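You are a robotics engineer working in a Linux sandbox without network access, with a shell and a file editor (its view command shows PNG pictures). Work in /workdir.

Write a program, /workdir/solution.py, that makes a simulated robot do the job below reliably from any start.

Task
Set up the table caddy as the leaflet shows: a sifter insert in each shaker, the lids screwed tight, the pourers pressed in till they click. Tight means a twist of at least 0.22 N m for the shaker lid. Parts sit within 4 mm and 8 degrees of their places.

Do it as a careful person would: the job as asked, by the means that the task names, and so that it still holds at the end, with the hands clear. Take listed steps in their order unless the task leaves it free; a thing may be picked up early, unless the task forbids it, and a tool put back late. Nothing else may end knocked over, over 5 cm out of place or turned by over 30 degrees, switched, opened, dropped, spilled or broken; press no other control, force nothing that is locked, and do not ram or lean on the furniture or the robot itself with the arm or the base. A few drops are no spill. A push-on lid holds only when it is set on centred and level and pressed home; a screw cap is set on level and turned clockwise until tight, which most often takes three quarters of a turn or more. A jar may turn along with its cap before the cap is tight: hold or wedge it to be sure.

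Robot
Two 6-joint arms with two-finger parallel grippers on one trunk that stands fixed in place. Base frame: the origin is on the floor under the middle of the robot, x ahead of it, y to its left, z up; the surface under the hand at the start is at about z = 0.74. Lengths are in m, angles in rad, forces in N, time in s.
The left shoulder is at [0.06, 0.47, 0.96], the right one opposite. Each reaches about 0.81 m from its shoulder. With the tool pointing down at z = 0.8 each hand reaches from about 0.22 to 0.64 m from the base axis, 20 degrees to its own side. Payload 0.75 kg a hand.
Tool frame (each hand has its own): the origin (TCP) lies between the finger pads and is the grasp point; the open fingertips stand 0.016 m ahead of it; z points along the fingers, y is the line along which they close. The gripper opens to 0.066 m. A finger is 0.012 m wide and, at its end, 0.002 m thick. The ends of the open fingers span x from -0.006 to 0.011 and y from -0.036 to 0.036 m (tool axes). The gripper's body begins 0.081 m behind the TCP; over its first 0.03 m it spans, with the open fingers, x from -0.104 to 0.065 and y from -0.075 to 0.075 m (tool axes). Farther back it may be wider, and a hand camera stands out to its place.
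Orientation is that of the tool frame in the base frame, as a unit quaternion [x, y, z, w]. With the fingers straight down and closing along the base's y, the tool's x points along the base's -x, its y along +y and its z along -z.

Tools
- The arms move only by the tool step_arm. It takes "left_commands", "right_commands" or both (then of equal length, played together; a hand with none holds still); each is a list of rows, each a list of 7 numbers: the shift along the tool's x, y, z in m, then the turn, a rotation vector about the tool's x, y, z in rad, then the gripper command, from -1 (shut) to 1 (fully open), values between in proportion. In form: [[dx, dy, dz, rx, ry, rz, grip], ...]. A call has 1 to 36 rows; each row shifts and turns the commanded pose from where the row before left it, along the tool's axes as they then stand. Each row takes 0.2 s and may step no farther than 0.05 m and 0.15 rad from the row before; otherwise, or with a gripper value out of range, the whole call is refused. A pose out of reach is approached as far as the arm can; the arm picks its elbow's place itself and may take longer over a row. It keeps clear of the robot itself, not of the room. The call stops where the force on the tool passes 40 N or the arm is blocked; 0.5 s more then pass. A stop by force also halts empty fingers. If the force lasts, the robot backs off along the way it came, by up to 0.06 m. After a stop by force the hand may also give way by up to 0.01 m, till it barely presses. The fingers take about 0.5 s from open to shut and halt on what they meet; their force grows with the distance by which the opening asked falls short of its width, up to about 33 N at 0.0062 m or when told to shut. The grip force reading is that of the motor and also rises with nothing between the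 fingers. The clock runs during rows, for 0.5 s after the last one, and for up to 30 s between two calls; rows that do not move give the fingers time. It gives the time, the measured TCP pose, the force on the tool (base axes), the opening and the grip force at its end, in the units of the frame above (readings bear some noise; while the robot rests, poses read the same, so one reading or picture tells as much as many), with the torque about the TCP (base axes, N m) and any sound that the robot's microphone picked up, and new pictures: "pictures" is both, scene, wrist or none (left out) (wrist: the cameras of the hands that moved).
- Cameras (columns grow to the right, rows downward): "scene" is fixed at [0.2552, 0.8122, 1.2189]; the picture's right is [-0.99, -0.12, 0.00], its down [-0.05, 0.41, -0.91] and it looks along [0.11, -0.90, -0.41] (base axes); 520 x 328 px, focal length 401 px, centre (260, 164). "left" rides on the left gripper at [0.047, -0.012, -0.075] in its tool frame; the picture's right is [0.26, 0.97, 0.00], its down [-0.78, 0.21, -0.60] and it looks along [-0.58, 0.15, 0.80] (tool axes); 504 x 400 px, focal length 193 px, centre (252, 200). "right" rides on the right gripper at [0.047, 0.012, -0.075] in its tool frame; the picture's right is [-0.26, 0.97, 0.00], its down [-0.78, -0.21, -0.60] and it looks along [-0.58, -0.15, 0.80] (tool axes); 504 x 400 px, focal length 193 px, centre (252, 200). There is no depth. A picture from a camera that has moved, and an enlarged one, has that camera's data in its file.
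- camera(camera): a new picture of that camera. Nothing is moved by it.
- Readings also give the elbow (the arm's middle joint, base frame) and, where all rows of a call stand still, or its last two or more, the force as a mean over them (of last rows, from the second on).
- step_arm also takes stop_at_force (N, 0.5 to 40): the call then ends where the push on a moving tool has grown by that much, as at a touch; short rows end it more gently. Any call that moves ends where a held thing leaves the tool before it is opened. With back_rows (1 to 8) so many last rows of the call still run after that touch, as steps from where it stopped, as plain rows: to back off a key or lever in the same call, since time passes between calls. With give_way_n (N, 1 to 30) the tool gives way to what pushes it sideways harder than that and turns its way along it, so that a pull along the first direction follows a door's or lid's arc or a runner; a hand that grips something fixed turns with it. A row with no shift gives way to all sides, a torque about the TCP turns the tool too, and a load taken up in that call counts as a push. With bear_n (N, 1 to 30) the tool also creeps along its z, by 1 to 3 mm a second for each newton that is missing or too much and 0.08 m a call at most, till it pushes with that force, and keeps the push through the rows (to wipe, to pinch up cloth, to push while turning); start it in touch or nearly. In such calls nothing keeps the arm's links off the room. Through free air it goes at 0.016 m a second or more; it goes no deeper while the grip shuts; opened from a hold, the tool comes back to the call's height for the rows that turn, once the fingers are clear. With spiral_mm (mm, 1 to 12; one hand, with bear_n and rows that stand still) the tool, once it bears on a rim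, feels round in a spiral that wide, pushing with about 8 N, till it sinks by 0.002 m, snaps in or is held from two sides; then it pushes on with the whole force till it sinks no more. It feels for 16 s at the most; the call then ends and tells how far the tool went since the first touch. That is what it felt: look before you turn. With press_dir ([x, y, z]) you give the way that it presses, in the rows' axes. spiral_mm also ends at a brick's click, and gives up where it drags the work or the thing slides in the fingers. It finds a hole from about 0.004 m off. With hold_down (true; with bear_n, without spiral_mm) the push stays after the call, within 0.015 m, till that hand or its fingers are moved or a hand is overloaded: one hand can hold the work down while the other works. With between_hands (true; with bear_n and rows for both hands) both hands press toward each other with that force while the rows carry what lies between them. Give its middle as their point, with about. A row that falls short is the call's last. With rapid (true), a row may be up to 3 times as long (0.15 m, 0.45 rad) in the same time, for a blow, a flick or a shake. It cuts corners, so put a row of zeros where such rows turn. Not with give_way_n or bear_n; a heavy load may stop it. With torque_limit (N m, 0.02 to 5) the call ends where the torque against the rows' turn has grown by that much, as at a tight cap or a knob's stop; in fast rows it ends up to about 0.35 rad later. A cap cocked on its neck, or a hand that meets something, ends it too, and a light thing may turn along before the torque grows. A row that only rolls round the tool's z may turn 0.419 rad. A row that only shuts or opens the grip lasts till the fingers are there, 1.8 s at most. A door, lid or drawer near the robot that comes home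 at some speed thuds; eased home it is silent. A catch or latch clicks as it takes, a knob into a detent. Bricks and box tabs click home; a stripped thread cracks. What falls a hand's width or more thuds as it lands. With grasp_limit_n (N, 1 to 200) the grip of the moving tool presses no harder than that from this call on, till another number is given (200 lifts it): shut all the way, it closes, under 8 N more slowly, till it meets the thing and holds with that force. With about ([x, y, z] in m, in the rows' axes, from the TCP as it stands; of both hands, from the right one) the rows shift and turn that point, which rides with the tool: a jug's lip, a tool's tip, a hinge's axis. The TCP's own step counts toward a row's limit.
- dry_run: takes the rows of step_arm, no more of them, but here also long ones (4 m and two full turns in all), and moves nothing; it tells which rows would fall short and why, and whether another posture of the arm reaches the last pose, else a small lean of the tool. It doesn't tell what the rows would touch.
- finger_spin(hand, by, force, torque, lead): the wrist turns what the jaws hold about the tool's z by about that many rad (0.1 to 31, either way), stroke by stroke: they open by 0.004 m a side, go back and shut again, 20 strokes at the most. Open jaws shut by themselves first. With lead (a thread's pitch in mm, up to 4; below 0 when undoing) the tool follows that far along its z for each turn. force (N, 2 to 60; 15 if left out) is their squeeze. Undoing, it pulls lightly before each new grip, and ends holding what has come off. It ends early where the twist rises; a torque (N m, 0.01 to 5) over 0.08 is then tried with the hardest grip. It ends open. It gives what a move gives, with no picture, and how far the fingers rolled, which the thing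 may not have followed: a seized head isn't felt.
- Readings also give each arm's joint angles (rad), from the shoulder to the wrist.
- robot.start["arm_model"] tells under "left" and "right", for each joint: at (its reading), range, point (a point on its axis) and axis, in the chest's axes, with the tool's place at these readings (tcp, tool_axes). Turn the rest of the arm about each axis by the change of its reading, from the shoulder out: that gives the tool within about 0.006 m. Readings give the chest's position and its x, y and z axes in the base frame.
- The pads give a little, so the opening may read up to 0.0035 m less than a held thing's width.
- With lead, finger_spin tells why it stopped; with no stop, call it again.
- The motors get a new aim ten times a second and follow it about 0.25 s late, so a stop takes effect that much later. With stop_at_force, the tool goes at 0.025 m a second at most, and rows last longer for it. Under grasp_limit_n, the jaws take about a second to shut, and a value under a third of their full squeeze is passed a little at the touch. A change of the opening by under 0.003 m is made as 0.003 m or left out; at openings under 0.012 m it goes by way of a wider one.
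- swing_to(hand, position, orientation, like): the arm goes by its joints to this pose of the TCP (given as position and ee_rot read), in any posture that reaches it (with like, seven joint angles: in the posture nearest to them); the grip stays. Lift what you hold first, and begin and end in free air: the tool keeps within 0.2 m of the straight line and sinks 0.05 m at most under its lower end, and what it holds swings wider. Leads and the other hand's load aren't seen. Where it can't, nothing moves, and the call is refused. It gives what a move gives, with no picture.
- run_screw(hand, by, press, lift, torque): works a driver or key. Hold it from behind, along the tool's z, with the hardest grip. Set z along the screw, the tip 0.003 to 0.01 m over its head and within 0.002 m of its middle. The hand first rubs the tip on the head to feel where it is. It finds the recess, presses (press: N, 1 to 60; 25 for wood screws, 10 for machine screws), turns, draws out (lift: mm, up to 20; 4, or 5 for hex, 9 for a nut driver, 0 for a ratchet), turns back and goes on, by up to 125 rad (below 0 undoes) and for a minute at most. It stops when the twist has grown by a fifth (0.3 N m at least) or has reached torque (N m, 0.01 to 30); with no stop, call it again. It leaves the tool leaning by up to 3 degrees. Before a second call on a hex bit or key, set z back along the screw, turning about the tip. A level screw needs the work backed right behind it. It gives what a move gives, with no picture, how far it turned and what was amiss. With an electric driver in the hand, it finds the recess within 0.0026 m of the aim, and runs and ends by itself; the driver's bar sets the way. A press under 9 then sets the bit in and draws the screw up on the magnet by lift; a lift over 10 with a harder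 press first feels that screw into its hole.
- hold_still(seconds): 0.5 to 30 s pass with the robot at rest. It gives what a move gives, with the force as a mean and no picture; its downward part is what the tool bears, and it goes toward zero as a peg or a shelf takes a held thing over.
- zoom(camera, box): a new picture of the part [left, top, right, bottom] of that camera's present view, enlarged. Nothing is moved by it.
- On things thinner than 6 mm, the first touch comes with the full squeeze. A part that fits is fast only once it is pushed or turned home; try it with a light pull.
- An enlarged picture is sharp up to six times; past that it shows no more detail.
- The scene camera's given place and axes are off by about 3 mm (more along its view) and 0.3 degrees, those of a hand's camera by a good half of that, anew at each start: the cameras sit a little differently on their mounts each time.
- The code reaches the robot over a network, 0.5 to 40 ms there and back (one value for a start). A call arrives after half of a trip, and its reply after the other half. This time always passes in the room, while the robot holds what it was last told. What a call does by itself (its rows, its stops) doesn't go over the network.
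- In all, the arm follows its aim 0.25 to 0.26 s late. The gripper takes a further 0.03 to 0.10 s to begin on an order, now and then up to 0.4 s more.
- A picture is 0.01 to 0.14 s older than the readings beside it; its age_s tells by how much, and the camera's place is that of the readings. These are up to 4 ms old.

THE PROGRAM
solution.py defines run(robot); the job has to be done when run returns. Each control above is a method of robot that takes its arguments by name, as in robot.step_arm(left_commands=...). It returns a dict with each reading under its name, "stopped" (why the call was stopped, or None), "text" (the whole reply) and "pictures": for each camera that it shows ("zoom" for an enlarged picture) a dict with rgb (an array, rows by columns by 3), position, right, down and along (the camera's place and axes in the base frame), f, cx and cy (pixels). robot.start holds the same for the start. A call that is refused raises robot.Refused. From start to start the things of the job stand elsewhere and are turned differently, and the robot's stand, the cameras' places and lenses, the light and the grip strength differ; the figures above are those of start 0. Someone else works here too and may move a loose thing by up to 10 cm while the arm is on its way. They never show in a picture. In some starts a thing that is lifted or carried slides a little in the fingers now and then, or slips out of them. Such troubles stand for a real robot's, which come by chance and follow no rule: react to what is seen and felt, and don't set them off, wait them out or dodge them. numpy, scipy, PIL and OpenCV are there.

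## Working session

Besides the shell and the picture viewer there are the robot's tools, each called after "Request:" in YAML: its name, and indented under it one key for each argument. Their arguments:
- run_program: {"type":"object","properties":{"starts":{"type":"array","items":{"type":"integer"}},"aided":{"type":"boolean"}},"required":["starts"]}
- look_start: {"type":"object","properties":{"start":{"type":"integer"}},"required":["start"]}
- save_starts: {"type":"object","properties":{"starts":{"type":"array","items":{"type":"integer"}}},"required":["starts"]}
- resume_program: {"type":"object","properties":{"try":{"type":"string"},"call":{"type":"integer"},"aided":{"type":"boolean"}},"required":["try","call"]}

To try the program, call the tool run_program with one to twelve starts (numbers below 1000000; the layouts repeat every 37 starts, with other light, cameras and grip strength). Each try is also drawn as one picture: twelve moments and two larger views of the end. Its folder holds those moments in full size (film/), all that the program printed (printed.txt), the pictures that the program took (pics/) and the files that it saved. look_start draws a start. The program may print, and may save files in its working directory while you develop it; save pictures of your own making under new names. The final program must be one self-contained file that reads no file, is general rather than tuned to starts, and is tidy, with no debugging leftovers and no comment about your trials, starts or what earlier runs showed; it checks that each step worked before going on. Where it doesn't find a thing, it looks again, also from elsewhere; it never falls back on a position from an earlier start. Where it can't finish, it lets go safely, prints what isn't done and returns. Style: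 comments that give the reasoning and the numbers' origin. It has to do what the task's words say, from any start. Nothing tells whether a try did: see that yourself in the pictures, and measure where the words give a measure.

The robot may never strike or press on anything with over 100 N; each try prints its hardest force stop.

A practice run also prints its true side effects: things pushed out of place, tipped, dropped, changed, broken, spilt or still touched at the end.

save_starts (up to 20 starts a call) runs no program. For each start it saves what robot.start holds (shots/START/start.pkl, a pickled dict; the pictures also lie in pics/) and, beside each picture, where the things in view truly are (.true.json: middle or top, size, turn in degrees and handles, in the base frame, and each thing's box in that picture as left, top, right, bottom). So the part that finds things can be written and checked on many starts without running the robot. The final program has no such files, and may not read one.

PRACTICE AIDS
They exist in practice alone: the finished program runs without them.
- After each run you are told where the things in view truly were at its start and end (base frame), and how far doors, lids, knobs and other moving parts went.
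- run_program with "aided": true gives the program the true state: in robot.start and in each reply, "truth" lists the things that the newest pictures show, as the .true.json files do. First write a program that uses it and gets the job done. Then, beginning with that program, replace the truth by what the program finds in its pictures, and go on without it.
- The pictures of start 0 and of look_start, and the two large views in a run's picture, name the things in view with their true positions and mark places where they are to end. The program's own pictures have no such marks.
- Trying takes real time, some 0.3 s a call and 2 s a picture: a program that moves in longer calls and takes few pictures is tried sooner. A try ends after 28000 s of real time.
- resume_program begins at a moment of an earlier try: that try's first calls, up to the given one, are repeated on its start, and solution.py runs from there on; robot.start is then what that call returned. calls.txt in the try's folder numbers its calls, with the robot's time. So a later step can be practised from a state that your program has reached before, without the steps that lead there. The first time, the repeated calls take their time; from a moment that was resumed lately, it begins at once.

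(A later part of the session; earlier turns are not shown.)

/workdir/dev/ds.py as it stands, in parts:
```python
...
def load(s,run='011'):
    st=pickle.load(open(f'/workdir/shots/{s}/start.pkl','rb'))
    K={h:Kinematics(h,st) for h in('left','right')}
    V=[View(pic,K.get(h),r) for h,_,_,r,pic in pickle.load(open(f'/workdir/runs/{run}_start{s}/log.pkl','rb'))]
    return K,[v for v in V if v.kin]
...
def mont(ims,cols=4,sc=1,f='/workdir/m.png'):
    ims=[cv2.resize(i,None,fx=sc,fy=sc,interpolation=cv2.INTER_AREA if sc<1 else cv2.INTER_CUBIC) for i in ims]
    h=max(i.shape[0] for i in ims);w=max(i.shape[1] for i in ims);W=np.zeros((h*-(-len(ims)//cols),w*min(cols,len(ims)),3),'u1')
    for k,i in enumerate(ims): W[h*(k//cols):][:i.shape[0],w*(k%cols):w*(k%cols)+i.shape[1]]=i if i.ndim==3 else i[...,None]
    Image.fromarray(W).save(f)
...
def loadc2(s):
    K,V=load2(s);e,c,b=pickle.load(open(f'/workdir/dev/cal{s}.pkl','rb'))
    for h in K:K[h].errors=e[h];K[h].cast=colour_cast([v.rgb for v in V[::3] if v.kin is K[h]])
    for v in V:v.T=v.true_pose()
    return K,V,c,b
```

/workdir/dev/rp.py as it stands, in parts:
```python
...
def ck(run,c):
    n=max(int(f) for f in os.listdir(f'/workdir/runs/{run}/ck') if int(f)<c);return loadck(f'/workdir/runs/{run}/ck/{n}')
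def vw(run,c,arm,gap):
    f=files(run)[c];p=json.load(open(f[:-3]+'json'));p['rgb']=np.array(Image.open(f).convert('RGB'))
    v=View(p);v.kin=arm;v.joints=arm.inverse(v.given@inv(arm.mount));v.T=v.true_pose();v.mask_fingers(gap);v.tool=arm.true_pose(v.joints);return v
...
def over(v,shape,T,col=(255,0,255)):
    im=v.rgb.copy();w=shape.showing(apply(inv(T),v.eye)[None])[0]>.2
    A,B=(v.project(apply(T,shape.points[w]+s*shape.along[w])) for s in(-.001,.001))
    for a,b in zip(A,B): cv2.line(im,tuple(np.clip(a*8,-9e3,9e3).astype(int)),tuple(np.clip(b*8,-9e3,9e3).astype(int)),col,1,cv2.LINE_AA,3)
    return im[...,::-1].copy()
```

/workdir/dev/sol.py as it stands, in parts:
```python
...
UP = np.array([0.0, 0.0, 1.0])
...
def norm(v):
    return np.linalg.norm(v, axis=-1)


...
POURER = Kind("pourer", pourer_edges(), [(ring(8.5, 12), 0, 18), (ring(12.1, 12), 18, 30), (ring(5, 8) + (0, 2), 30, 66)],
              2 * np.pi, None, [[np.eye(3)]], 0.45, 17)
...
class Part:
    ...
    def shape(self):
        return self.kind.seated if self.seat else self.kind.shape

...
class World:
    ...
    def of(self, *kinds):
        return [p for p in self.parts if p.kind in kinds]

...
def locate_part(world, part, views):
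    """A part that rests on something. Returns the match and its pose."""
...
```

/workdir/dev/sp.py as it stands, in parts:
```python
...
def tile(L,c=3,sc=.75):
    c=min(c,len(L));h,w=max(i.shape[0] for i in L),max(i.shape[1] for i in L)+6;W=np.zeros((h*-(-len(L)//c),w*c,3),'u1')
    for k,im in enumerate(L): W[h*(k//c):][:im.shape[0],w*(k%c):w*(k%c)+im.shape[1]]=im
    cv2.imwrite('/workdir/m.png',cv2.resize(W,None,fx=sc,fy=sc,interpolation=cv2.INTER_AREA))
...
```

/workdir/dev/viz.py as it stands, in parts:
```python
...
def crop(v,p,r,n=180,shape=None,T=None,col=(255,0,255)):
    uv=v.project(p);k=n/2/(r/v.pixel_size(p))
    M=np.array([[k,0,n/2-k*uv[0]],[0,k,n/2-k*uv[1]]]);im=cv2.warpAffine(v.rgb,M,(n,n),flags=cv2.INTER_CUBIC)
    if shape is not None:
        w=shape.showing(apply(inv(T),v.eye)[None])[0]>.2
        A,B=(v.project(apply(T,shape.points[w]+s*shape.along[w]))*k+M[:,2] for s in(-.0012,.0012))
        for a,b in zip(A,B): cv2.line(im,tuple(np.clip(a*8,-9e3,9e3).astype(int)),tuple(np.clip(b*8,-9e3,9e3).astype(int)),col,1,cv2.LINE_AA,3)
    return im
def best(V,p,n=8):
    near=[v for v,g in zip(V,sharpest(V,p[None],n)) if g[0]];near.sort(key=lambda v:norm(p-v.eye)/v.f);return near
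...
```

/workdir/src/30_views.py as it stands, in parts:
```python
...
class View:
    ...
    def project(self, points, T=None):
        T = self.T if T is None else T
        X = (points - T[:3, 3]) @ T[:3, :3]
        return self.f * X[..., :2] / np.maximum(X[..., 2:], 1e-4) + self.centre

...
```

```bash
cd /workdir; cat src/62_hand.py src/63_routes.py src/64_planning.py; cat dev/dev.py
```

```text
# ---------------------------------------------------------------- the hand and its grasps
PAD = 0.012  # the pads grip best this far ahead of the TCP
STAND_OFF = 0.075  # the hand looks at a part from this far back along its fingers


def wire_box(x, y, z, step=0.016):
    """Points along the edges of a box."""
    axes = [np.linspace(a, b, int((b - a) / step) + 2) for a, b in (x, y, z)]
    points = grid(*axes)
    return points[sum(np.isin(points[:, k], axes[k][[0, -1]]) for k in range(3)) > 1]


# Rail, camera, the housing opposite and the wrist, in tool axes, from pictures of the gripper.
HAND_BODY = np.vstack([wire_box((-0.024, 0.024), (-0.079, 0.079), (-0.09, -0.056)),
                       wire_box((0.035, 0.068), (-0.026, 0.026), (-0.10, -0.064)),
                       wire_box((-0.108, -0.03), (-0.028, 0.028), (-0.146, -0.086), 0.025),
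                       wire_box((-0.033, 0.033), (-0.033, 0.033), (-0.23, -0.11), 0.04)])
FOREARM_BODY = np.array([(x, y, z) for x in np.arange(-0.27, 0, 0.03) for y in (-0.04, 0, 0.04) for z in (-0.07, 0.04)])


def hand_points(gap):
    """The hand as points. A finger widens and thickens from its tip to its root."""
    z = np.array([0.016, 0.010, 0.003, -0.005, -0.014, -0.024, -0.036, -0.05])
    half, thick = 0.0068 + 0.19 * (0.016 - z), 0.0025 + 0.53 * (0.016 - z)
    return np.vstack([np.c_[half * a, side * (gap / 2 + thick * b), z] for side in (1, -1)
                      for a, b in ((-1, 0), (1, 0), (-0.85, 1), (0, 1), (0.85, 1))] + [HAND_BODY])


def body_points(kind):
    """A part as points, a centimetre or two apart."""
    return np.vstack([np.linspace(*np.split(s, 2), int(np.ptp(s[:, 2]) / 0.015) + 2).reshape(-1, 3) for s in kind.solids])


def backed(T, by):
    """Tool poses drawn back along the fingers."""
    return T @ pose(-UP * by)


def grasp(z, yaw, lean):
    """The tool in a part's frame: its pads level with each other at height z, its fingers leaning."""
    return backed(pose(UP * z, tool_axes(yaw, lean, yaw)), PAD)


def pierces(kind, points):
    """Whether any of each set of points (..., n, 3), in the part's frame, lies within the part."""
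    hit = False
    for solid in kind.solids:
        outline = solid[:len(solid) // 2]
        normals = np.cross(unit(np.roll(outline, -1, 0) - outline), UP)
        inside = (points @ normals.T - (outline * normals).sum(1)).max(-1) < 0.001
        hit = hit | (inside & (points[..., 2] > solid[0, 2] - 0.003) & (points[..., 2] < solid[-1, 2] + 0.003)).any(-1)
    return hit


class Grasps:
    """The ways to hold one kind of part. `poses` has a row for each, with all its equal turns.

    bands: (height of the pads, width there, headings, cost)."""

    def __init__(self, kind, bands, most_lean):
        turns = [pose(R=R) for R in (turned(2 * np.pi, round(2 * np.pi / kind.period)) if kind.period else turned(2 * np.pi, 24))]
        poses, self.width, self.cost = [], [], []
        for z, width, yaws, cost in bands:
            for yaw, lean in itertools.product(yaws, span(most_lean, 0.15)):
                # The insert's flange is only just thicker than the fingertips' corners reach down.
                G = grasp(z + (0.006 * abs(np.sin(lean)) if kind is INSERT else 0), yaw, lean)
                if not pierces(kind, np.array([apply(backed(G, b), hand_points(width + 0.004)) for b in (0, 0.02)])).any():
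                    poses.append(turns @ G)
                    self.width.append(width)
                    # A slight lean with the camera beneath gives the best view.
                    self.cost.append(cost + 0.8 * abs(lean - 0.25) + 0.3 * (lean < 0))
        self.poses, self.width, self.cost = np.array(poses), np.array(self.width), np.array(self.cost)


def bottle_grasps(kind, heights, neck_z, neck):
    """By two sides, by two cut corners, or by the neck. Low grips are only for moving it about."""
    return Grasps(kind, [(z, 0.045, [0], cost) for z, cost in heights]
                  + [(z, 0.0566, [np.pi / 4], cost + 1.5) for z, cost in heights]
                  + [(neck_z, neck, np.arange(4) * np.pi / 8, 1.5)], 2.7)


GRASPS = {
    **dict.fromkeys(SHAKERS, bottle_grasps(SHAKERS[0], [(0.044, 0), (0.032, 0.3), (0.016, 0.8)], 0.071, 0.038)),
    **dict.fromkeys(CRUETS, bottle_grasps(CRUETS[0], [(0.073, 0), (0.056, 0.2), (0.038, 0.4), (0.018, 1)], 0.113, 0.0244)),
    INSERT: Grasps(INSERT, [(0.009, 0.036, [0], 0)], 1.5),
    LID: Grasps(LID, [(0.012, 0.046, [0], 0)], 1.5),
    POT: Grasps(POT, [(0.035, 0.03, [0], 0), (0.018, 0.03, [0], 0.5)], 2.7),
    CARD: Grasps(CARD, [(0.075, 0.002, [0], 0)], 1.2),
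    POURER: Grasps(POURER, [(0.024, 0.0242, np.arange(24) * np.pi / 12, 0)], 1.35),
}


def opening_for(width):
    return np.minimum(width + 0.014, FULL_GAP)


# What it costs to keep none, one, ... or all of the MARGINS.
CRAMPED = np.array([np.inf, 4.0, 1.5, 0.5, 0.0])
# Within EASE of its range's end a joint costs more and more: a stretched arm is soft and
# inexact, and a straight wrist makes the two rolls whirl.
EASE, STRAIN = np.array([0.2, 0.15, 0.6, 0.6, 0.4, 0.35]), np.array([2, 2, 4, 2, 3, 3])


def strain(arm, poses):
    q = arm.inverse(poses) - arm.errors[:6]
    slack = np.nan_to_num(np.minimum(q - JOINT_LOW, JOINT_HIGH - q), nan=-1)
    return np.where((slack > 0).all(-1), np.clip(1 - slack / EASE, 0, 1) ** 2 @ STRAIN, np.inf)


def effort(arm, heights, poses, gap, backs=(0,)):
    """The cost of having the tool at each pose, and at these distances back from it."""
    cost = np.maximum(strain(arm, poses), strain(arm, backed(poses, backs[-1])))
    kept = np.full(len(poses), len(MARGINS)) * np.isfinite(cost)
    for back in backs:
        k = np.flatnonzero(kept)
        kept[k] = np.minimum(kept[k], heights.room(backed(poses[k], back), hand_points(gap), 0.002))
    k = np.flatnonzero(kept)
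    kept[k] = np.minimum(kept[k], heights.room(arm.links(arm.inverse(poses[k]))[0], FOREARM_BODY, 0.005))
    return cost + CRAMPED[kept]


def grasp_efforts(arms, heights, kind, poses, usable=True):
    """For each pose of a part, arm and grasp: the cost of its best turn, and which turn that is."""
    grasps = GRASPS[kind]
    cost = np.full((len(poses), len(arms)) + grasps.poses.shape[:2], np.inf, np.float32)
    usable = np.broadcast_to(usable, cost.shape[1:3])
    for a, arm in enumerate(arms):
        for width in np.unique(grasps.width):
            g = np.flatnonzero((grasps.width == width) & usable[a])
            for k in range(0, len(poses) if len(g) else 0, 16):
                tools = poses[k:k + 16, None, None] @ grasps.poses[g]
                some = np.full(tools.shape[:3], np.inf)
                down = tools[..., 2, 2] < 0.1
                some[down] = effort(arm, heights, tools[down], opening_for(width), (0, 0.02, 0.045, STAND_OFF))
                cost[k:k + 16, a, g] = some
    return cost.min(-1), cost.argmin(-1)
# ---------------------------------------------------------------- ways through the air
# What a second of travel costs beyond itself while it keeps none, one, ... or all of the MARGINS.
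RISK = np.array([300, 40, 12, 3, 0])
# A joint's change counts as this many seconds for each rad, at the speed of Arm.travel.
PACE = np.array([2.7, 2.5, 2.0, 1.0, 1.3, 1.3])


def side_pose(arm, x, y, z, yaw=0.0, lean=0.0, towards=0.0):
    """A pose of the right hand, y counted outward; for the left hand, its mirror image."""
    return pose([x, -arm.side * y, z], tool_axes(arm.side * yaw, lean, arm.side * towards))


def route(arm, heights, start, goal, body):
    """The poses to travel through, each with the speed on the way to it. They are chosen from
    poses above the two ends; a stretched arm can only rise if it also draws in."""
    poses = [start, goal, side_pose(arm, 0.36, 0.25, 1.1)]
    for T in (start, goal):
        inward = unit((arm.shoulder - T[:3, 3]) * [1, 1, 0])
        poses += [shifted(T, rise * (UP + k * inward)) for rise in (0.035, 0.08, 0.14, 0.21) for k in (0, 0.6, 1.4)]
    poses = np.array(poses)
    poses = poses[np.isfinite(strain(arm, poses)) | (np.arange(len(poses)) < 2)]
    q = arm.inverse(poses)
    cost = norm((q[:, None] - q) * PACE) + 0.8  # each call ends with a pause
    risks = {}
    while True:  # only the stretches of the best way so far are checked
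        before, way = dijkstra(cost, indices=1, return_predecessors=True)[1], [0]
        while way[-1] != 1:
            way.append(before[way[-1]])
        stretches = list(zip(way, way[1:]))
        if all(s in risks for s in stretches):
            return [(poses[j], 0.4 if risks[i, j] else 1.0) for i, j in stretches]
        for i, j in set(stretches) - set(risks):
            forearms, tools = arm.links(np.linspace(q[i], q[j], int(10 * cost[i, j]))[1:-1])
            kept = np.minimum(heights.room(tools, body, 0.015), heights.room(forearms, FOREARM_BODY, 0.015))
            risks[i, j] = risks[j, i] = RISK[kept].mean() * (cost[i, j] - 0.8)
            cost[i, j] = cost[j, i] = cost[i, j] + risks[i, j]


def viewpoints(arms, heights, target, count, distance=0.2):
    """A few (arm, tool pose) from which a place shows clear of things and fingers, from different sides."""
    ray = unit(np.array([-0.15, 0, 1]))  # in tool axes: in the upper half of the picture
    R = np.array([tool_axes(towards + turn, lean, towards) for towards in np.arange(12) * np.pi / 6
                  for lean in (0.1, 0.35, 0.65) for turn in (0, 0.8, -0.8, 1.6, -1.6, np.pi)] * 3)
    far = np.repeat(distance * np.array([0.8, 1.1, 1.5]), len(R) // 3)
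    looks = R @ ray
    sight = target - looks[:, None] * np.linspace(0.035, far, 20).T[..., None]
    blocked = (heights.plain[heights.cells(sight[..., 0], sight[..., 1])] > sight[..., 2]).any(1)
    poses = np.array([pose(target - looks * far[:, None] - R @ arm.mount[:3, 3], R) for arm in arms])
    cost = np.array([effort(arm, heights, T, FULL_GAP, (-0.03, 0)) for arm, T in zip(arms, poses)])
    cost += 8 * blocked + 2 * far / distance
    chosen = []
    while len(chosen) < count and np.isfinite(cost.min()):
        a, k = np.unravel_index(cost.argmin(), cost.shape)
        chosen.append((arms[a], poses[a, k]))
        cost += 6 * np.exp(-(norm(looks - looks[k]) / 0.5) ** 2)
        cost[a] -= 0.5  # a change of arms takes time
    return sorted(chosen, key=lambda c: c[0].name)
# ---------------------------------------------------------------- planning
REGRASP = 4.0  # the cost of setting a part down on its way, to take it again
LID_OPENING = 0.056  # the lid is 0.046 wide


def free_spots(world, heights, count=14):
    """Well-spread places on the board with nothing near them."""
    clear = (abs(heights.plain - BOARD_Z) < 0.001).reshape(MAP_SHAPE)
    room = cv2.distanceTransform(clear.astype(np.uint8), cv2.DIST_L2, 5) * MAP_STEP
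    spots = []
    while len(spots) < count and room.max() > 0.03:
        i, j = np.unravel_index(room.argmax(), MAP_SHAPE)
        spots.append([*(MAP_CORNER + (np.array([i, j]) + 0.5) * MAP_STEP), BOARD_Z])
        cv2.circle(room, (int(j), int(i)), int(0.055 / MAP_STEP), 0, -1)
    return np.array(spots).reshape(-1, 3)


def put_downs(world, heights, kind, lying):
    """Poses in which a part can wait on the board, with nothing within a centimetre."""
    stance = tilted(np.pi / 2, 12) if lying else turned(kind.period or 1, 4 if kind.period else 1)
    poses = np.vstack([resting(kind, R, free_spots(world, heights)) for R in stance])
    edge = np.array([past_edge(world.board, BOARD_SIZE, apply(T, kind.hull)).max() for T in poses])
    return poses[(heights.room(poses, body_points(kind), -0.002) > 2) & (edge < -0.008)]


class Leg:
    """One carry: this arm takes the part by a grasp and brings it to a seat, or to a pose on the board."""

    def __init__(self, cost, part, arm, hold, width, goal, seat=None):
        self.cost, self.part, self.arm, self.hold, self.width = cost, part, arm, hold, width
        self.goal, self.seat = goal, seat


class Planner:
    """Finds the cheapest way for a part to a seat, with up to two stops on the way."""

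    def __init__(self, world, arms):
        self.world, self.arms, self.known = world, arms, {}

    def remember(self, key, compute):
            self.known[key] = compute()

    def taking(self, part):
        def compute():
            heights = self.world.heights(part, *(part.seat.under if part.seat else []))
            cost, turn = (a[0] for a in grasp_efforts(self.arms, heights, part.kind, part.pose[None]))
            grasps = GRASPS[part.kind]
            tools = part.pose @ grasps.poses[np.arange(len(grasps.cost)), turn]
            for T in part.failed:  # try another way than one that went wrong
                cost = cost + 3 * np.exp(-norm(tools[..., :3, :3] - T[:3, :3]).sum(-1))
            return cost + grasps.cost, turn
        return self.remember(part, compute)

    def seating(self, seat, *others):
        """With `others`, as it will be once those seats are filled."""
        def compute():
            extra = [Part(s.kind, s.pose) for s in others]
            self.world.parts += extra
            heights = self.world.heights(*seat.under)
            del self.world.parts[len(self.world.parts) - len(extra):]
            cost, turn = (a[0] for a in grasp_efforts(self.arms, heights, seat.kind, seat.pose[None]))
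            holds = GRASPS[seat.kind].poses[np.arange(cost.shape[1]), turn]
            return cost + [strain(arm, tipped(seat, arm) @ H) for arm, H in zip(self.arms, holds)], turn
        return self.remember((seat, others), compute)

    def stops(self, kind, lying, seats):
        """Poses to set a part down at, the seat of each if any, and their grasps' costs and turns."""
        def compute():
            if kind in (CARD, POURER):  # these cannot stand by themselves, but a pourer can wait in any cruet
                stops = [(s.pose @ pose(R=R), s) for s in seats if kind is POURER for R in turned(2 * np.pi, 12)]
                found = [grasp_efforts(self.arms, self.world.heights(*s.under), kind, T[None]) for T, s in stops]
                return (stops, *map(np.concatenate, zip(*found))) if stops else ([], None, None)
            heights = self.world.heights()
            poses = np.vstack([put_downs(self.world, heights, kind, way) for way in {False, lying}])
            return [(T, None) for T in poses], *grasp_efforts(self.arms, heights, kind, poses)
        return self.remember((id(GRASPS[kind]), lying), compute)

    def first_leg(self, part, seat, seats):
        """The first carry of the best way, with the whole way's cost; None if there is none."""
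        grasps = GRASPS[part.kind]
        take, take_turn = self.taking(part)
        put, put_turn = self.seating(seat)

        def leg(costs, turns, goal, to):
            a, g = np.unravel_index(costs.argmin(), costs.shape)
            hold = grasps.poses[g, take_turn[a, g]]
            # The part's frame is turned by one of its equal turns, so that the hold stays the same.
            return Leg(costs[a, g], part, self.arms[a], hold, grasps.width[g],
                       goal @ grasps.poses[g, turns[a, g]] @ inv(hold), to)

        best = leg(take + put, put_turn, seat.pose, seat)
        if best.cost > REGRASP + 1 and np.isfinite(take.min() + put.min()):
            stops, cost, turn = self.stops(part.kind, abs(part.pose[2, 2]) < 0.3, seats)
            if stops:
                cost = cost + np.array([np.inf if s is seat else 0 for _, s in stops], np.float32)[:, None, None]
                onward = (cost + grasps.cost + put).min((1, 2)) + REGRASP
                if ((take + cost).min((1, 2)) + onward).min() > 3 * REGRASP:
                    onward = np.minimum(onward, (cost + grasps.cost + (cost + onward[:, None, None]).min(0)).min((1, 2)) + REGRASP)
                total = take + cost + onward[:, None, None]
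                k = total.min((1, 2)).argmin()
                best = min(best, leg(total[k], turn[k], *stops[k]), key=lambda leg: leg.cost)
        return best if np.isfinite(best.cost) else None

    def next_leg(self, pairs):
        """Of these (part, seat) pairs, the one to go on with: a cheap one, and before all one whose
        seat would be hard to get at once the others are filled."""
        seats = list(dict.fromkeys(seat for _, seat in pairs))
        empty = [s for s in seats if s.occupant is None]
        legs = []
        for part, seat in pairs:
            leg = self.first_leg(part, seat, empty) if seat.occupant in (None, part) else None
            if leg:
                now, last = ((self.seating(seat, *others)[0] + GRASPS[seat.kind].cost).min()
                             for others in ([], [s for s in empty if s is not seat]))
                legs.append((min(leg.cost, 8) - 2 * min(last - now, 8) - 20 * bool(part.seat), leg))
        return min(legs, key=lambda pair: pair[0], default=(0, None))[1]


# How a part is eased in: it is tipped, its lowest point dips into the mouth, slides to the
# mouth's wall, which centres it, and then it is set upright. The numbers are the distance of
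# that point from the axis, the angle, how far inside the wall it dips, how deep, and how far
# it is pushed past the wall. A lid goes over its neck, so its lowest point starts outside.
EASING = {**dict.fromkeys(SHAKERS, (0.030, 0.15, 0.003, 0.003, 0.002)),
          **dict.fromkeys(CRUETS, (0.030, 0.12, 0.003, 0.003, 0.002)),
          POT: (0.015, 0.2, 0.003, 0.003, 0.002), INSERT: (0.015, 0.15, 0.002, 0.002, 0.0015),
          LID: (0.020, 0.12, -0.002, 0.002, 0.0015), CARD: (0.028, 0.2, 0.005, 0.004, 0.002),
          POURER: (0.008, 0.15, 0.002, 0.002, 0.001)}


def low_side(seat, arm):
    """A part is tipped towards the shoulder, since a soft arm that presses down drifts the other
    way; a bottle over its nearest corner, the card over its nearer end."""
    mouth = seat.mouth
    turn = heading(arm.shoulder - mouth[:3, 3]) - heading(mouth[:, 0])
    if seat.kind.period == np.pi / 2:
        turn -= wrap(turn - np.pi / 4, np.pi / 2)
    elif seat.kind is CARD:
        turn -= wrap(turn, np.pi)
    return compass(heading(mouth[:, 0]) + turn)


def tipped(seat, arm, share=1.0, slide=0.0, rise=0.0, mouth=None):
    """The part's pose over its seat, tipped by a share of its angle, then slid and raised."""
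    reach, angle = EASING[seat.kind][:2]
    mouth, side = seat.mouth if mouth is None else mouth, low_side(seat, arm)
    low = mouth[:3, 3] + side * reach
    return pose(low + side * slide + UP * rise, rot(np.cross(UP, side) * angle * share)) @ pose(-low) @ mouth


def twist_plan(world, arms, lid):
    """The arm and the run of tool poses, clockwise from above, for the strokes that turn a lid.
    A long run needs few strokes, and an upright hand turns by its wrist alone."""
    heights, best = world.heights(lid, *lid.seat.under), (np.inf, None, None)
    for arm, holds in itertools.product(arms, GRASPS[LID].poses[:, ::-1]):
        tools = lid.pose @ holds
        cost = effort(arm, heights, tools, LID_OPENING)
        cost[~(norm(arm.inverse(tools) - arm.inverse(np.roll(tools, 1, 0))) < 1)] = np.inf  # the wrist's range ends there
        entry = effort(arm, heights, tools, LID_OPENING, (0.02, 0.045, STAND_OFF))
        for first, count in itertools.product(range(len(tools)), range(3, 11)):
            run = (first + np.arange(count)) % len(tools)
            total = cost[run].max() + entry[run].max() / 2 + 16 / (count - 1) + 2 * (1 + tools[0, 2, 2]) + holds[0, 2, 0] / 2
            if total < best[0]:
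                best = total, arm, holds[run]
    return best[1:]
import pickle,os,sys,io,time,traceback,warnings
warnings.simplefilter('ignore');cv2.setNumThreads(1)
DEG=np.array([1e3]*3+[57.3]*3)
class Spy:
    def __init__(s,r,n=0): s.r,s.n,s.start,s.Refused,s.t,s.pics=r,n,r.start,r.Refused,0,0
    def __getattr__(s,k):
        def f(**a):
            s.n+=1;o=getattr(s.r,k)(**a);s.t=o.get('time',s.t);s.pics+=k in('camera','zoom')
            if o.get('stopped') or o.get('heard'): note('!!',k,o.get('stopped'),o.get('heard'))
            return o
        return f
def fmt(x):
    if isinstance(x,np.ndarray): return '['+' '.join(('%.3f' if abs(x).max()<1 and len(x)==3 else '%.1f')%v for v in x)+']'
    return '%.4g'%x if isinstance(x,(float,np.floating)) else str(x)
def note(*a):
    if SPY: open('log.txt','a').write('%d %.0f '%(SPY.n,SPY.t)+' '.join(map(fmt,a))+'\n')
SPY=None
class Pk(pickle.Pickler):
    def persistent_id(s,o): return o.name if isinstance(o,Kind) else 'robot' if isinstance(o,Spy) else ('cls',o.__name__) if isinstance(o,type) and o.__name__ in('Job','Arm','World','Part','Seat') else None
class Up(pickle.Unpickler):
    def persistent_load(s,i): return SPY if i=='robot' else globals()[i[1]] if isinstance(i,tuple) else next(k for k in WANTED if k.name==i)
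def checkpoint(job):
    if SPY:
        os.makedirs('ck',exist_ok=True);Pk(open('ck/%d'%SPY.n,'wb')).dump(job);note('ck cpu %.0f'%time.process_time())
def loadck(f): return Up(open(f,'rb')).load()
RESUME=None
def run(robot):
    global SPY
    SPY=Spy(robot)
    try:
        if RESUME: SPY.n=int(RESUME.split('/')[-1]);job=loadck('/workdir/runs/'+RESUME)
        else: job=Job(SPY)
        job.work()
    except Exception as e: print('EXC',repr(e),[(f.name,f.lineno) for f in traceback.extract_tb(e.__traceback__)][1:][-5:]);note('EXC',traceback.format_exc())
    print('t',SPY.t,'cpu %.0f'%time.process_time(),*[l.strip()[:70]+';' for l in open('log.txt') if 'TROUBLE' in l][:8])
```

```bash
cd /workdir; cat dev/rp.py dev/t15.py dev/t4.py dev/sp.py dev/ds.py dev/tplan.py; ls dev runs | head -150
```

```text
from viz import *
import sol,os,re
from sp import files,tile
def ck(run,c):
    n=max(int(f) for f in os.listdir(f'/workdir/runs/{run}/ck') if int(f)<c);return loadck(f'/workdir/runs/{run}/ck/{n}')
def vw(run,c,arm,gap):
    f=files(run)[c];p=json.load(open(f[:-3]+'json'));p['rgb']=np.array(Image.open(f).convert('RGB'))
    v=View(p);v.kin=arm;v.joints=arm.inverse(v.given@inv(arm.mount));v.T=v.true_pose();v.mask_fingers(gap);v.tool=arm.true_pose(v.joints);return v
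def legs(run):
    out=[]
    for l in open(f'/workdir/runs/{run}/log.txt'):
        w=l.split()
        if len(w)>2 and w[2]=='LEG':
            m=re.match(r'(\d+) \S+ LEG (.*) (left|right) (\S+) (\S+) (\S+) (\S+) \[(.*?)\] (.*) \[(.*)\]',l);g=m.groups()
            out.append(dict(c=int(g[0]),kind=KN[g[1]],arm=g[2],w=float(g[4]),z=float(g[5]),lean=float(g[6]),p=np.array(g[7].split(),float),seat=g[8],ev=[]))
        elif out and len(w)>2 and w[0].isdigit(): out[-1]['ev'].append((int(w[0]),w[2],l))
    return out
def over(v,shape,T,col=(255,0,255)):
    im=v.rgb.copy();w=shape.showing(apply(inv(T),v.eye)[None])[0]>.2
    A,B=(v.project(apply(T,shape.points[w]+s*shape.along[w])) for s in(-.001,.001))
    for a,b in zip(A,B): cv2.line(im,tuple(np.clip(a*8,-9e3,9e3).astype(int)),tuple(np.clip(b*8,-9e3,9e3).astype(int)),col,1,cv2.LINE_AA,3)
    return im[...,::-1].copy()
from rp import *
S={}
for run in sys.argv[1:]:
  for L in legs(run):
    job=ck(run,L['c']+1);W=job.world;arm=job.arms[L['arm']=='right'];p=min(W.of(L['kind']),key=lambda p:norm(p.middle-L['p']))
    if p.kind is CARD or p.pose[2,2]<.99: continue
    cs=[c for c,t,l in L['ev'] if t=='confirm'][:2]
    for i,c in enumerate(cs):
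        v=vw(run,c,arm,opening_for(L['w']))
        m,T=locate_part(W,p,[v])
        if m<.4: continue
        T=p.kind.shape.fit([without_nearer(v,W.parts,p.middle)],T,[.01,.01,.01,1e-4,1e-4,.03 if p.kind.period else 1e-4],(.002,.001,.001))
        z0=TRAY_Z if past_edge(W.tray,TRAY_SIZE,T[:3,3])<0 else BOARD_Z if past_edge(W.board,BOARD_SIZE,T[:3,3])<0 else TABLE_Z
        k='shaker' if p.kind in SHAKERS else 'cruet' if p.kind in CRUETS else p.kind.name
        S.setdefault((k,i),[]).append((T[2,3]-z0)*1e3)
for k in sorted(S): print(k,len(S[k]),'%.1f +-%.1f'%(np.median(S[k]),np.std(S[k])),np.round(S[k][:12],1))
from ds import *
import time
NAMES={'chilli flakes':'chilli flakes shaker','oregano':'oregano','cheese':'cheese','salt':'salt','olive oil':'olive','chilli oil':'chilli oil','vinegar':'vinegar','insert':'insert','lid':'lid','toothpicks':'pot','card':'card','pourer':'pourer'}
for s in map(int,sys.argv[1:]):
    K,V,c,b=loadc2(s);TR=truth(s%37);off=np.r_[c[:2,3]-TR[0]['centre'][:2],0];t=time.process_time()
    W=World(b,c);W.tray=find_tray(V[::3],W);W.leaflet=find_leaflet(V[::3],W);t1=time.process_time()-t
    faint=find_parts(V,W);F=[(p.kind,p.pose,p.match) for p in W.parts];out=[];used=set()
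    for kind,T,m in F:
        tr=[(norm(apply(T,kind.middle)-x['centre']-off),i,x) for i,x in enumerate(TR) if NAMES[kind.name] in x['name']]
        e,i,x=min(tr) if tr else (9,0,0);tilt=np.degrees(np.arccos(T[2,2]))
        if e<.02: used.add(i)
        out.append('%s%d%s%s'%(kind.name[:2]+kind.name[-1],m*100,'/%d'%tilt if tilt>4 else '',('*%d'%(e*1e3) if e>.0025 else '')+('!t%d'%x['tilt'] if abs(x['tilt']-tilt)>6 else '') if e<.02 else '?' if kind in(LID,POURER) else '(%.2f,%.2f)!!'%tuple(T[:2,3])))
    print(s,len(F),'%ds'%(time.process_time()-t),*[o for o in out if '!' in o or '/' in o or int(o[3:5])<45],'MISS',[x['name'] for i,x in enumerate(TR) if i and i not in used],[(round(m,2),k.name,p) for m,k,p in faint[:3]],'%.1f'%t1,*[np.r_[(inv(b)@T)[:2,3],heading(T[:,0])] for T in(W.tray,W.leaflet)],flush=True)
    pickle.dump((b,c,W.tray,W.leaflet,[(k.name,T) for k,T,m in F]),open(f'found{s}.pkl','wb'))
import resource;print(resource.getrusage(0).ru_maxrss)
import sys,glob,cv2,numpy as np,os,functools
@functools.cache
def files(run):
    d='/workdir/runs/'+run;F=sorted((f for f in glob.glob(d+'/pics/*.png') if '/000_' not in f),key=lambda f:int(os.path.basename(f).split('_')[0]))
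    C=[int(l.split()[0]) for l in open(d+'/calls.txt') if l.split()[-1] in('zoom','camera')]
    return dict(zip(C[len(C)-len(F):],F))
def tile(L,c=3,sc=.75):
    c=min(c,len(L));h,w=max(i.shape[0] for i in L),max(i.shape[1] for i in L)+6;W=np.zeros((h*-(-len(L)//c),w*c,3),'u1')
    for k,im in enumerate(L): W[h*(k//c):][:im.shape[0],w*(k%c):w*(k%c)+im.shape[1]]=im
    cv2.imwrite('/workdir/m.png',cv2.resize(W,None,fx=sc,fy=sc,interpolation=cv2.INTER_AREA))
if __name__=='__main__':
    L=[]
    for a in sys.argv[1:]:
        if 'start' in a: run=a;continue
        im=cv2.imread(files(run)[int(a)]);cv2.putText(im,a,(4,16),0,.55,(255,0,255),1);L.append(im)
    tile(L)
import pickle,json,sys
sys.path.insert(0,'/workdir');import build;build.build('dev/sol.py')
from sol import *
from PIL import Image
np.set_printoptions(precision=3,suppress=True,linewidth=200)
STARTS=[1,2,4,6,7,8,9,11,27,28,31,35]
def load(s,run='011'):
    st=pickle.load(open(f'/workdir/shots/{s}/start.pkl','rb'))
    K={h:Kinematics(h,st) for h in('left','right')}
    V=[View(pic,K.get(h),r) for h,_,_,r,pic in pickle.load(open(f'/workdir/runs/{run}_start{s}/log.pkl','rb'))]
    return K,[v for v in V if v.kin]
def truth(s): return json.load(open(f'/workdir/shots/{s}/pics/000_scene.true.json'))['things']
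def mont(ims,cols=4,sc=1,f='/workdir/m.png'):
    ims=[cv2.resize(i,None,fx=sc,fy=sc,interpolation=cv2.INTER_AREA if sc<1 else cv2.INTER_CUBIC) for i in ims]
    h=max(i.shape[0] for i in ims);w=max(i.shape[1] for i in ims);W=np.zeros((h*-(-len(ims)//cols),w*min(cols,len(ims)),3),'u1')
    for k,i in enumerate(ims): W[h*(k//cols):][:i.shape[0],w*(k%cols):w*(k%cols)+i.shape[1]]=i if i.ndim==3 else i[...,None]
    Image.fromarray(W).save(f)
def loadc(s):
    K,V=load(s);e,c,b=pickle.load(open(f'/workdir/dev/cal{s}.pkl','rb'))
    for h in K:K[h].errors=e[h];K[h].cast=colour_cast([v.rgb for v in V if v.kin is K[h]])
    V=[v for v in V if v.kin]
    for v in V:v.T=v.true_pose()
    return K,V,c,b
import glob
STARTS2=[37,40,45,46,51,57,61,62,64,65,71,73]
def load2(s,run='034'):
    d=f'/workdir/runs/{run}_start{s}';st,L=pickle.load(open(d+'/log.pkl','rb'));F=[f for f in sorted(glob.glob(d+'/pics/*.png')) if '/000_' not in f];assert len(F)==len(L)
    K={h:Kinematics(h,st) for h in('left','right')}
    return K,[View({**p,'rgb':np.array(Image.open(f).convert('RGB'))},K[h],r) for f,(h,p,r) in zip(F,L)]
def loadc2(s):
    K,V=load2(s);e,c,b=pickle.load(open(f'/workdir/dev/cal{s}.pkl','rb'))
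    for h in K:K[h].errors=e[h];K[h].cast=colour_cast([v.rgb for v in V[::3] if v.kin is K[h]])
    for v in V:v.T=v.true_pose()
    return K,V,c,b
from viz import *
import os,time,warnings;warnings.simplefilter('ignore')
NAMES={'chilli flakes':'chilli flakes shaker','oregano':'oregano','cheese':'cheese','salt':'salt','olive oil':'olive','chilli oil':'chilli oil','vinegar':'vinegar','insert':'insert','lid':'lid','toothpicks':'pot','card':'card'}
def synth(s):
    TR=truth(s);card=[x for x in TR if 'card' in x['name']];c=flat_pose(*TR[0]['centre'][:2],np.radians(TR[0]['yaw']),CADDY_Z)
    if not card: return None
    cp=np.array(card[0]['centre'] if card else [0,0,0]);b=flat_pose(cp[0]-.007,cp[1]+.33,0,BOARD_Z);W=World(b,c);W.tray=b@pose([-.031,-.28,.004]);W.leaflet=b@pose([.205,0,-.014])
    for x in TR[1:]:
        kind=[k for k in WANTED if NAMES.get(k.name,'xx') in x['name']][0];p=np.array(x['centre']);t=np.radians(x['tilt'] if x['tilt']>4 else 0)
        l=apply(inv(b),p);out=(np.pi*(l[0]<0)) if abs(l[0])-.16>abs(l[1])-.44 else np.sign(l[1])*np.pi/2
        R=rot_z(np.radians(x['yaw'])) if not t else rot_z(out)@rot_y(t)@rot_z(np.pi/4*(abs(p[2]-.768)<.002))
        W.parts.append(Part(kind,pose(p-R@kind.middle,R)))
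    for y in(-.07,0,.07): W.parts.append(Part(POURER,W.tray@pose([-.046,y,0])))
    for T in put_downs(W,W.heights(),LID,False):
        if len(W.of(LID))<4 and T[1,3]>b[1,3]+.1: W.parts.append(Part(LID,T))
    return W
def real(s):
    b,c,t,l,F=pickle.load(open(f'found{s}.pkl','rb'));W=World(b,c);W.tray=t;W.leaflet=l;W.parts=[Part(KN[n],T) for n,T in F];return W
if __name__=='__main__':
  st=pickle.load(open('/workdir/shots/0/start.pkl','rb'));arms=[Kinematics(h,st) for h in('left','right')]
  for s in map(int,sys.argv[1:]):
    W=real(s) if s>36 else synth(s);t=time.process_time();out=[]
    if W is None: continue
    W.holders=[apply(p.pose,grid([-.04,.04],[-.011,.011],[.012])) for p in W.of(CARD)]+[apply(p.pose,level(ring(.012,8),.018)) for p in W.of(POURER)]
    for group in (SHAKERS,[INSERT],[LID],[POT],[CARD],CRUETS,[POURER]):
        k=group[0]
        seats=[Seat(W,k,b.kind.name,b) for b in W.of(*(CRUETS if k is POURER else SHAKERS)) if b.done] if k in(INSERT,LID,POURER) else [Seat(W,k,k.name) for k in group]
        for it in range(14):
            pairs=[(p,q) for q in seats if not(q.occupant and q.occupant.done) for p in W.of(q.kind) if not p.done]
            if not pairs: break
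            leg=Planner(W,arms).next_leg(pairs)
            if not leg: 
                P=Planner(W,arms);p,q=pairs[0];E=Heights([],-9);f=lambda T:grasp_efforts(arms,E,p.kind,T[None])[0][0].min(1).round(0)
                out.append(f'\n   STUCK {p.kind.name} {p.middle} take {P.taking(p)[0].min(1).round(0)} {f(p.pose)} put {q.pose[:3,3]} {P.seating(q)[0].min(1).round(0)} {f(q.pose)}')
                for p,q in pairs:
                    if not p.done and not q.occupant: p.pose=q.pose;p.seat=q;p.done=True
                break
            p=leg.part;p.pose=leg.goal;p.seat=leg.seat;p.done=bool(leg.seat) and (k is not POURER or norm(leg.goal[:3,0]-W.caddy[:3,0])<.01)
            lean=np.arctan2(-leg.hold[2,0],-leg.hold[2,2]);z=apply(leg.hold,UP*PAD)[2]
            if leg.cost>float(os.environ.get('C',3.5)):out.append('%s%s:%s%.0f(w%d,z%d,l%.1f)%s'%(p.kind.name[:2],p.kind.name[-1],leg.arm.name[0].upper(),leg.cost,leg.width*1e3,z*1e3,lean,'' if p.done else '>' if leg.goal[2,2]>.9 else '>_'))
    print(s,'%ds'%(time.process_time()-t),*out,flush=True)
dev:
__pycache__
cal1.pkl
cal11.pkl
cal2.pkl
cal27.pkl
cal28.pkl
cal31.pkl
cal35.pkl
cal37.pkl
cal4.pkl
cal40.pkl
cal45.pkl
cal46.pkl
cal51.pkl
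cal57.pkl
cal6.pkl
cal61.pkl
cal62.pkl
cal64.pkl
cal65.pkl
cal7.pkl
cal71.pkl
cal73.pkl
cal8.pkl
cal9.pkl
data0.pkl
dev.py
ds.py
fit0.py
fitshape.py
found37.pkl
found40.pkl
found45.pkl
found46.pkl
found51.pkl
found57.pkl
found61.pkl
found62.pkl
found64.pkl
found65.pkl
found71.pkl
found73.pkl
gt37.pkl
gt40.pkl
gt45.pkl
gt46.pkl
gt51.pkl
gt57.pkl
gt61.pkl
gt62.pkl
gt64.pkl
gt65.pkl
gt71.pkl
gt73.pkl
h.py
hx.py
kin.py
meas.py
mkgt.py
o1
o2
paints.pkl
reg0.py
reg1.py
rp.py
show.py
sol.py
sp.py
state5.pkl
state5b.pkl
state5c.pkl
state5d.pkl
state5e.pkl
state5f.pkl
state5g.pkl
state5h.pkl
t1.py
t10.py
t11.py
t12.py
t13.py
t14.py
t15.py
t2.py
t3.py
t4.py
t5.py
t6.py
t7.py
t8.py
t9.py
tcal.py
tcal2.py
tmp.pkl
tmp2.pkl
tmp3.pkl
tmp4.pkl
tmp5.pkl
tmp6.pkl
tplan.py
vis.py
viz.py
x.py
x_cal.py
x_fric.py

runs:
003_start0
004_start0
005_start0
005_start19
005_start4
006_start0
006_start13
006_start22
006_start6
007_start22
008_start0
009_start0
010_start3
011_start1
011_start11
011_start2
011_start27
011_start28
011_start31
011_start35
011_start4
011_start6
011_start7
011_start8
011_start9
012_start0
012_start5
013_start5
014_start5
015_start5
016_start5
017_start5
018_start5
019_start5
020_start5
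021_start5
022_start5
023_start5
024_start5
025_start5
026_start5
027_start5
```

```bash
cd /workdir; export OMP_NUM_THREADS=1 OPENBLAS_NUM_THREADS=1; grep -n -A6 "LEG pourer" runs/037_start46/log.txt | head -40; grep -n -A6 "LEG pourer" runs/037_start71/log.txt | head -30; cat dev/viz.py | head -30
```

```text
776:2475 2734 LEG pourer right 1.54 0.0242 0.024 0.3 [0.373 -0.283 0.792] vinegar [0.509 -0.104 0.866]
777-2475 2734 way 1 [0.4]
778-2477 2746 way 1 [1.0]
779-2480 2752 confirm pourer 0.6008 [1.3 -1.7 2.2 0.0 -0.0 0.1]
780-2483 2754 confirm pourer 0.6105 [0.2 -0.4 0.2 0.0 -0.0 -0.3]
781-2485 2756 at [-0.3 0.2 1.0 -0.0 -0.0 0.0]
782-2487 2758 grip 0.0155 0.0242 [-0.9 0.5 0.1 0.2 0.2 -0.1]
--
785:2491 2762 LEG pourer right 0.9487 0.0242 0.024 0.3 [0.375 -0.285 0.795] vinegar [0.509 -0.104 0.866]
786-2491 2762 way 1 [1.0]
787-2494 2765 confirm pourer 0.655 [-1.7 -0.2 0.5 0.0 0.0 -0.0]
788-2497 2768 confirm pourer 0.6785 [-0.1 0.2 -0.9 -0.0 0.0 -3.3]
789-2499 2770 at [-0.6 -0.6 0.3 -0.2 0.3 -0.0]
790-2501 2772 grip 0.0155 0.0242 [-0.1 -0.4 0.2 -0.1 0.0 -0.1]
791-2505 2776 TROUBLE Mishap('the fingers missed the pourer')
--
793:2505 2776 LEG pourer right 0.9495 0.0242 0.024 -0.3 [0.373 -0.285 0.794] vinegar [0.509 -0.104 0.866]
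794-2505 2776 way 1 [1.0]
795-2508 2782 confirm pourer 0.7136 [1.2 2.0 2.4 -0.0 -0.0 1.3]
796-2511 2785 confirm pourer 0.81 [-0.3 0.3 1.7 -0.0 -0.0 4.3]
797-2513 2787 at [1.0 -0.6 1.0 0.1 -0.1 0.0]
798-2515 2789 grip 0.0047 0.0242 [-1.3 -0.5 1.0 -0.0 0.0 -0.1]
799-2519 2793 TROUBLE Mishap('the fingers missed the pourer')
--
801:2519 2793 LEG pourer right 1.663 0.0242 0.024 0.3 [0.373 -0.353 0.792] vinegar [0.509 -0.104 0.866]
802-2519 2793 way 1 [1.0]
803-2522 2800 confirm pourer 0.6458 [1.0 -1.7 2.2 -0.0 0.0 -1.0]
804-2525 2802 confirm pourer 0.6471 [0.1 -0.6 0.7 -0.0 0.0 -3.8]
805-2527 2805 at [0.2 -0.9 0.6 0.1 0.0 -0.2]
806-2529 2807 grip 0.0154 0.0242 [-0.2 -0.5 -0.1 0.0 -0.1 0.1]
807-2533 2810 TROUBLE Mishap('the fingers missed the pourer')
--
809:2533 2810 LEG pourer right 1.284 0.0242 0.024 -0.3 [0.374 -0.355 0.795] vinegar [0.509 -0.104 0.866]
810-2533 2810 way 1 [1.0]
811-2536 2816 confirm pourer 0.7377 [-0.1 3.0 1.9 -0.0 0.0 -2.8]
812-2539 2819 confirm pourer 0.7898 [-0.6 -0.2 1.3 -0.0 0.0 -8.1]
813-2541 2821 at [0.1 0.0 0.0 0.1 -0.2 0.1]
814-2543 2823 grip 0.0153 0.0242 [-1.5 0.5 -0.6 -0.1 0.3 0.0]
815-2547 2828 TROUBLE Mishap('the fingers missed the pourer')
--
900:2692 2877 LEG pourer right 1.66 0.0242 0.024 0.45 [0.378 -0.230 0.792] vinegar [0.518 -0.044 0.866]
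901-2692 2877 way 1 [0.4]
902-2694 2889 way 1 [1.0]
903-2697 2894 confirm pourer 0.5626 [0.9 -1.0 1.5 0.0 0.0 -1.9]
904-2700 2896 confirm pourer 0.5833 [0.1 -0.3 0.1 0.0 0.0 -3.0]
905-2702 2898 at [-0.0 1.1 1.1 0.0 0.2 -0.2]
906-2704 2900 grip 0.0163 0.0242 [-0.4 0.8 0.5 -0.0 0.1 -0.3]
--
909:2708 2904 LEG pourer right 2.05 0.0242 0.024 0.3 [0.379 -0.300 0.792] vinegar [0.518 -0.044 0.866]
910-2708 2904 way 1 [1.0]
911-2711 2906 confirm pourer 0.6772 [1.0 -0.2 1.0 0.0 0.0 -5.2]
912-2714 2909 confirm pourer 0.5772 [1.7 -5.8 -1.1 -0.0 -0.0 -0.3]
913-2716 2911 at [-1.5 3.4 0.2 0.1 -0.0 0.3]
914-2718 2913 grip 0.0165 0.0242 [-1.5 3.5 -0.3 0.2 -0.1 0.2]
915-2722 2918 TROUBLE Mishap('the fingers missed the pourer')
--
917:2722 2918 LEG pourer right 2.321 0.0242 0.024 0.45 [0.379 -0.231 0.794] vinegar [0.518 -0.044 0.866]
918-2722 2918 way 1 [1.0]
919-2725 2921 confirm pourer 0.5906 [2.0 1.6 1.3 -0.0 -0.0 1.0]
920-2728 2923 confirm pourer 0.6273 [-0.0 -0.0 -0.3 0.0 -0.0 1.1]
921-2730 2926 at [1.0 0.4 0.9 -0.2 -0.2 0.0]
922-2732 2927 grip 0.0163 0.0242 [1.0 0.4 0.3 -0.2 -0.4 0.0]
923-2736 2931 TROUBLE Mishap('the fingers missed the pourer')
--
925:2736 2931 LEG pourer right 0.9371 0.0242 0.024 -0.45 [0.381 -0.229 0.795] vinegar [0.518 -0.044 0.866]
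926-2736 2931 way 1 [1.0]
927-2739 2938 confirm pourer 0.7623 [0.3 1.7 2.8 -0.0 0.0 -2.2]
928-2742 2940 confirm pourer 0.8119 [-0.6 0.1 0.6 0.0 0.0 -1.5]
929-2744 2943 at [1.8 1.7 1.5 0.2 -0.2 -0.2]
930-2746 2945 grip 0.0045 0.0242 [2.4 -1.7 2.8 -0.1 0.3 -0.8]
from ds import *
def crop(v,p,r,n=180,shape=None,T=None,col=(255,0,255)):
    uv=v.project(p);k=n/2/(r/v.pixel_size(p))
    M=np.array([[k,0,n/2-k*uv[0]],[0,k,n/2-k*uv[1]]]);im=cv2.warpAffine(v.rgb,M,(n,n),flags=cv2.INTER_CUBIC)
    if shape is not None:
        w=shape.showing(apply(inv(T),v.eye)[None])[0]>.2
        A,B=(v.project(apply(T,shape.points[w]+s*shape.along[w]))*k+M[:,2] for s in(-.0012,.0012))
        for a,b in zip(A,B): cv2.line(im,tuple(np.clip(a*8,-9e3,9e3).astype(int)),tuple(np.clip(b*8,-9e3,9e3).astype(int)),col,1,cv2.LINE_AA,3)
    return im
def best(V,p,n=8):
    near=[v for v,g in zip(V,sharpest(V,p[None],n)) if g[0]];near.sort(key=lambda v:norm(p-v.eye)/v.f);return near
KN={k.name:k for k in WANTED}
```

```bash
cd /workdir/dev; export OMP_NUM_THREADS=1 OPENBLAS_NUM_THREADS=1; cat > t16.py <<'E'
from rp import *
L=[]
for run,cs in(('037_start46',[2480,2483,2508,2511]),('037_start71',[2697,2700,2739,2742])):
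  for c in cs:
    job=ck(run,c);W=job.world;arm=job.arms[1];v=vw(run,c,arm,.038)
    p=min(W.of(POURER),key=lambda p:norm(v.project(p.middle)-np.array(v.rgb.shape[1::-1])/2))
    m,T=locate_part(W,p,[v]);print(c,m,T[:3,3]);L.append(over(v,p.shape,T))
tile(L,4,.9)
E
python3 t16.py
```

```text
2480 0.5891789487407024 [ 0.375 -0.285  0.762]
2483 0.5680824066231313 [ 0.375 -0.285  0.761]
2508 0.7119600335622678 [ 0.374 -0.283  0.764]
2511 0.7989136466078517 [ 0.374 -0.283  0.764]
2697 0.4861707461799729 [ 0.382 -0.236  0.759]
2700 0.58244612151504 [ 0.379 -0.231  0.761]
2739 0.7677293700301734 [ 0.381 -0.228  0.764]
2742 0.7479395197308188 [ 0.381 -0.227  0.764]
```

View /workdir/m.png

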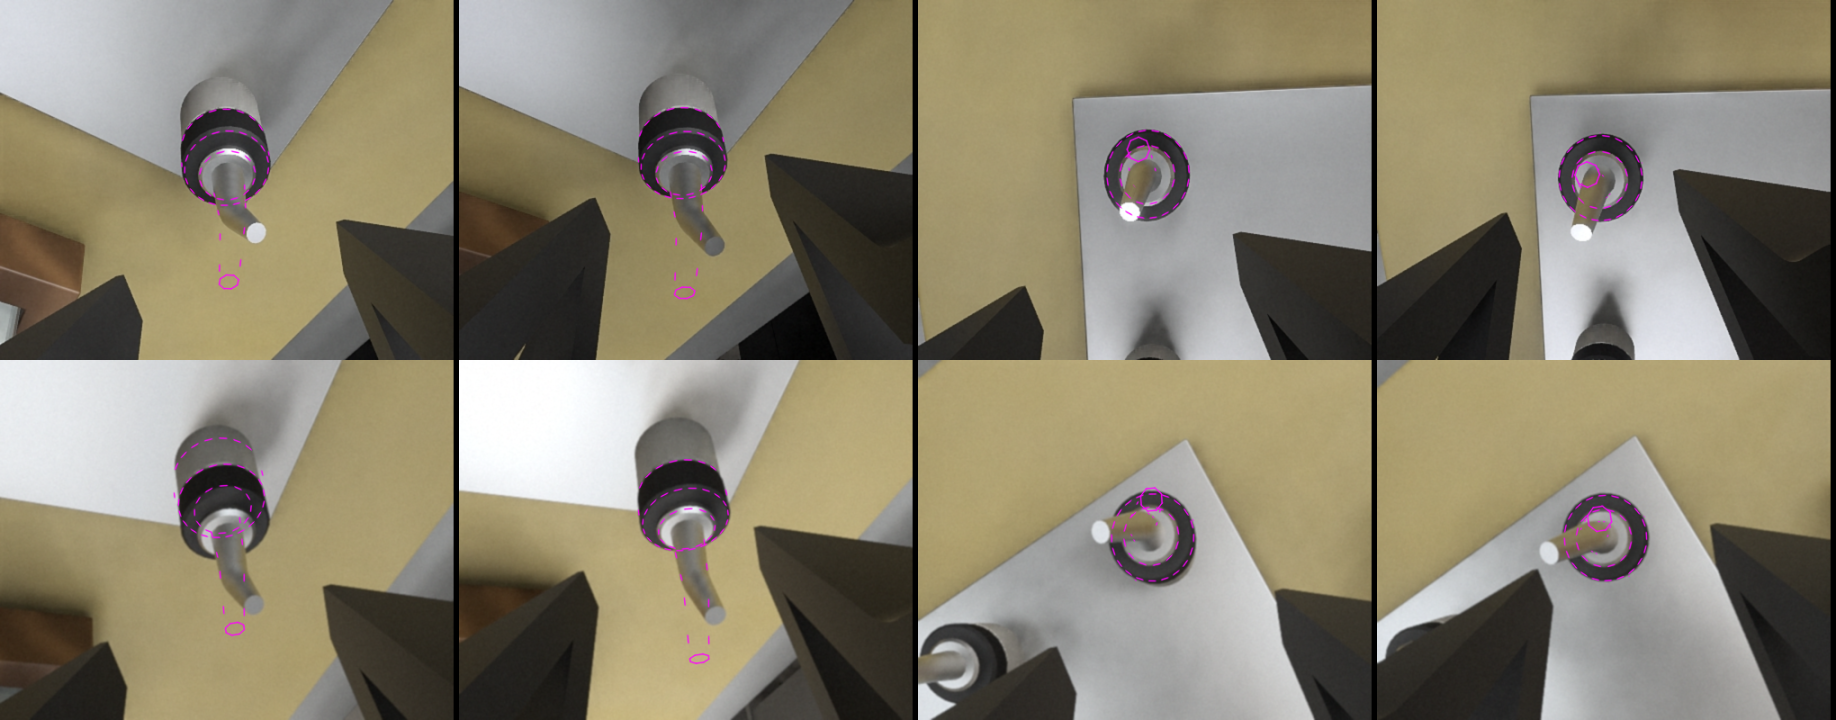

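```bash
cd /workdir/dev; export OMP_NUM_THREADS=1 OPENBLAS_NUM_THREADS=1; cat > t16.py <<'E'
from rp import *
L=[]
s=46;K,V,c,b=loadc2(s);b_,c_,t,l,F=pickle.load(open(f'found{s}.pkl','rb'))
print(t,b)
for n,T in F:
    if n=='pourer':
        print(T[:3,3]);p=T[:3,3]+UP*.033
        for v in best(V,p,8)[:8]: L.append(crop(v,p,.045,220,POURER.shape,T))
mont(L,8)
E
python3 t16.py
```

```text
[[ 0.999 -0.04   0.     0.414]
 [ 0.04   0.999  0.    -0.352]
 [ 0.     0.     1.     0.758]
 [ 0.     0.     0.     1.   ]] [[ 1.     0.008  0.     0.446]
 [-0.008  1.     0.    -0.074]
 [ 0.     0.     1.     0.754]
 [ 0.     0.     0.     1.   ]]
[ 0.372 -0.423  0.759]
[ 0.373 -0.283  0.759]
[ 0.373 -0.353  0.759]
```

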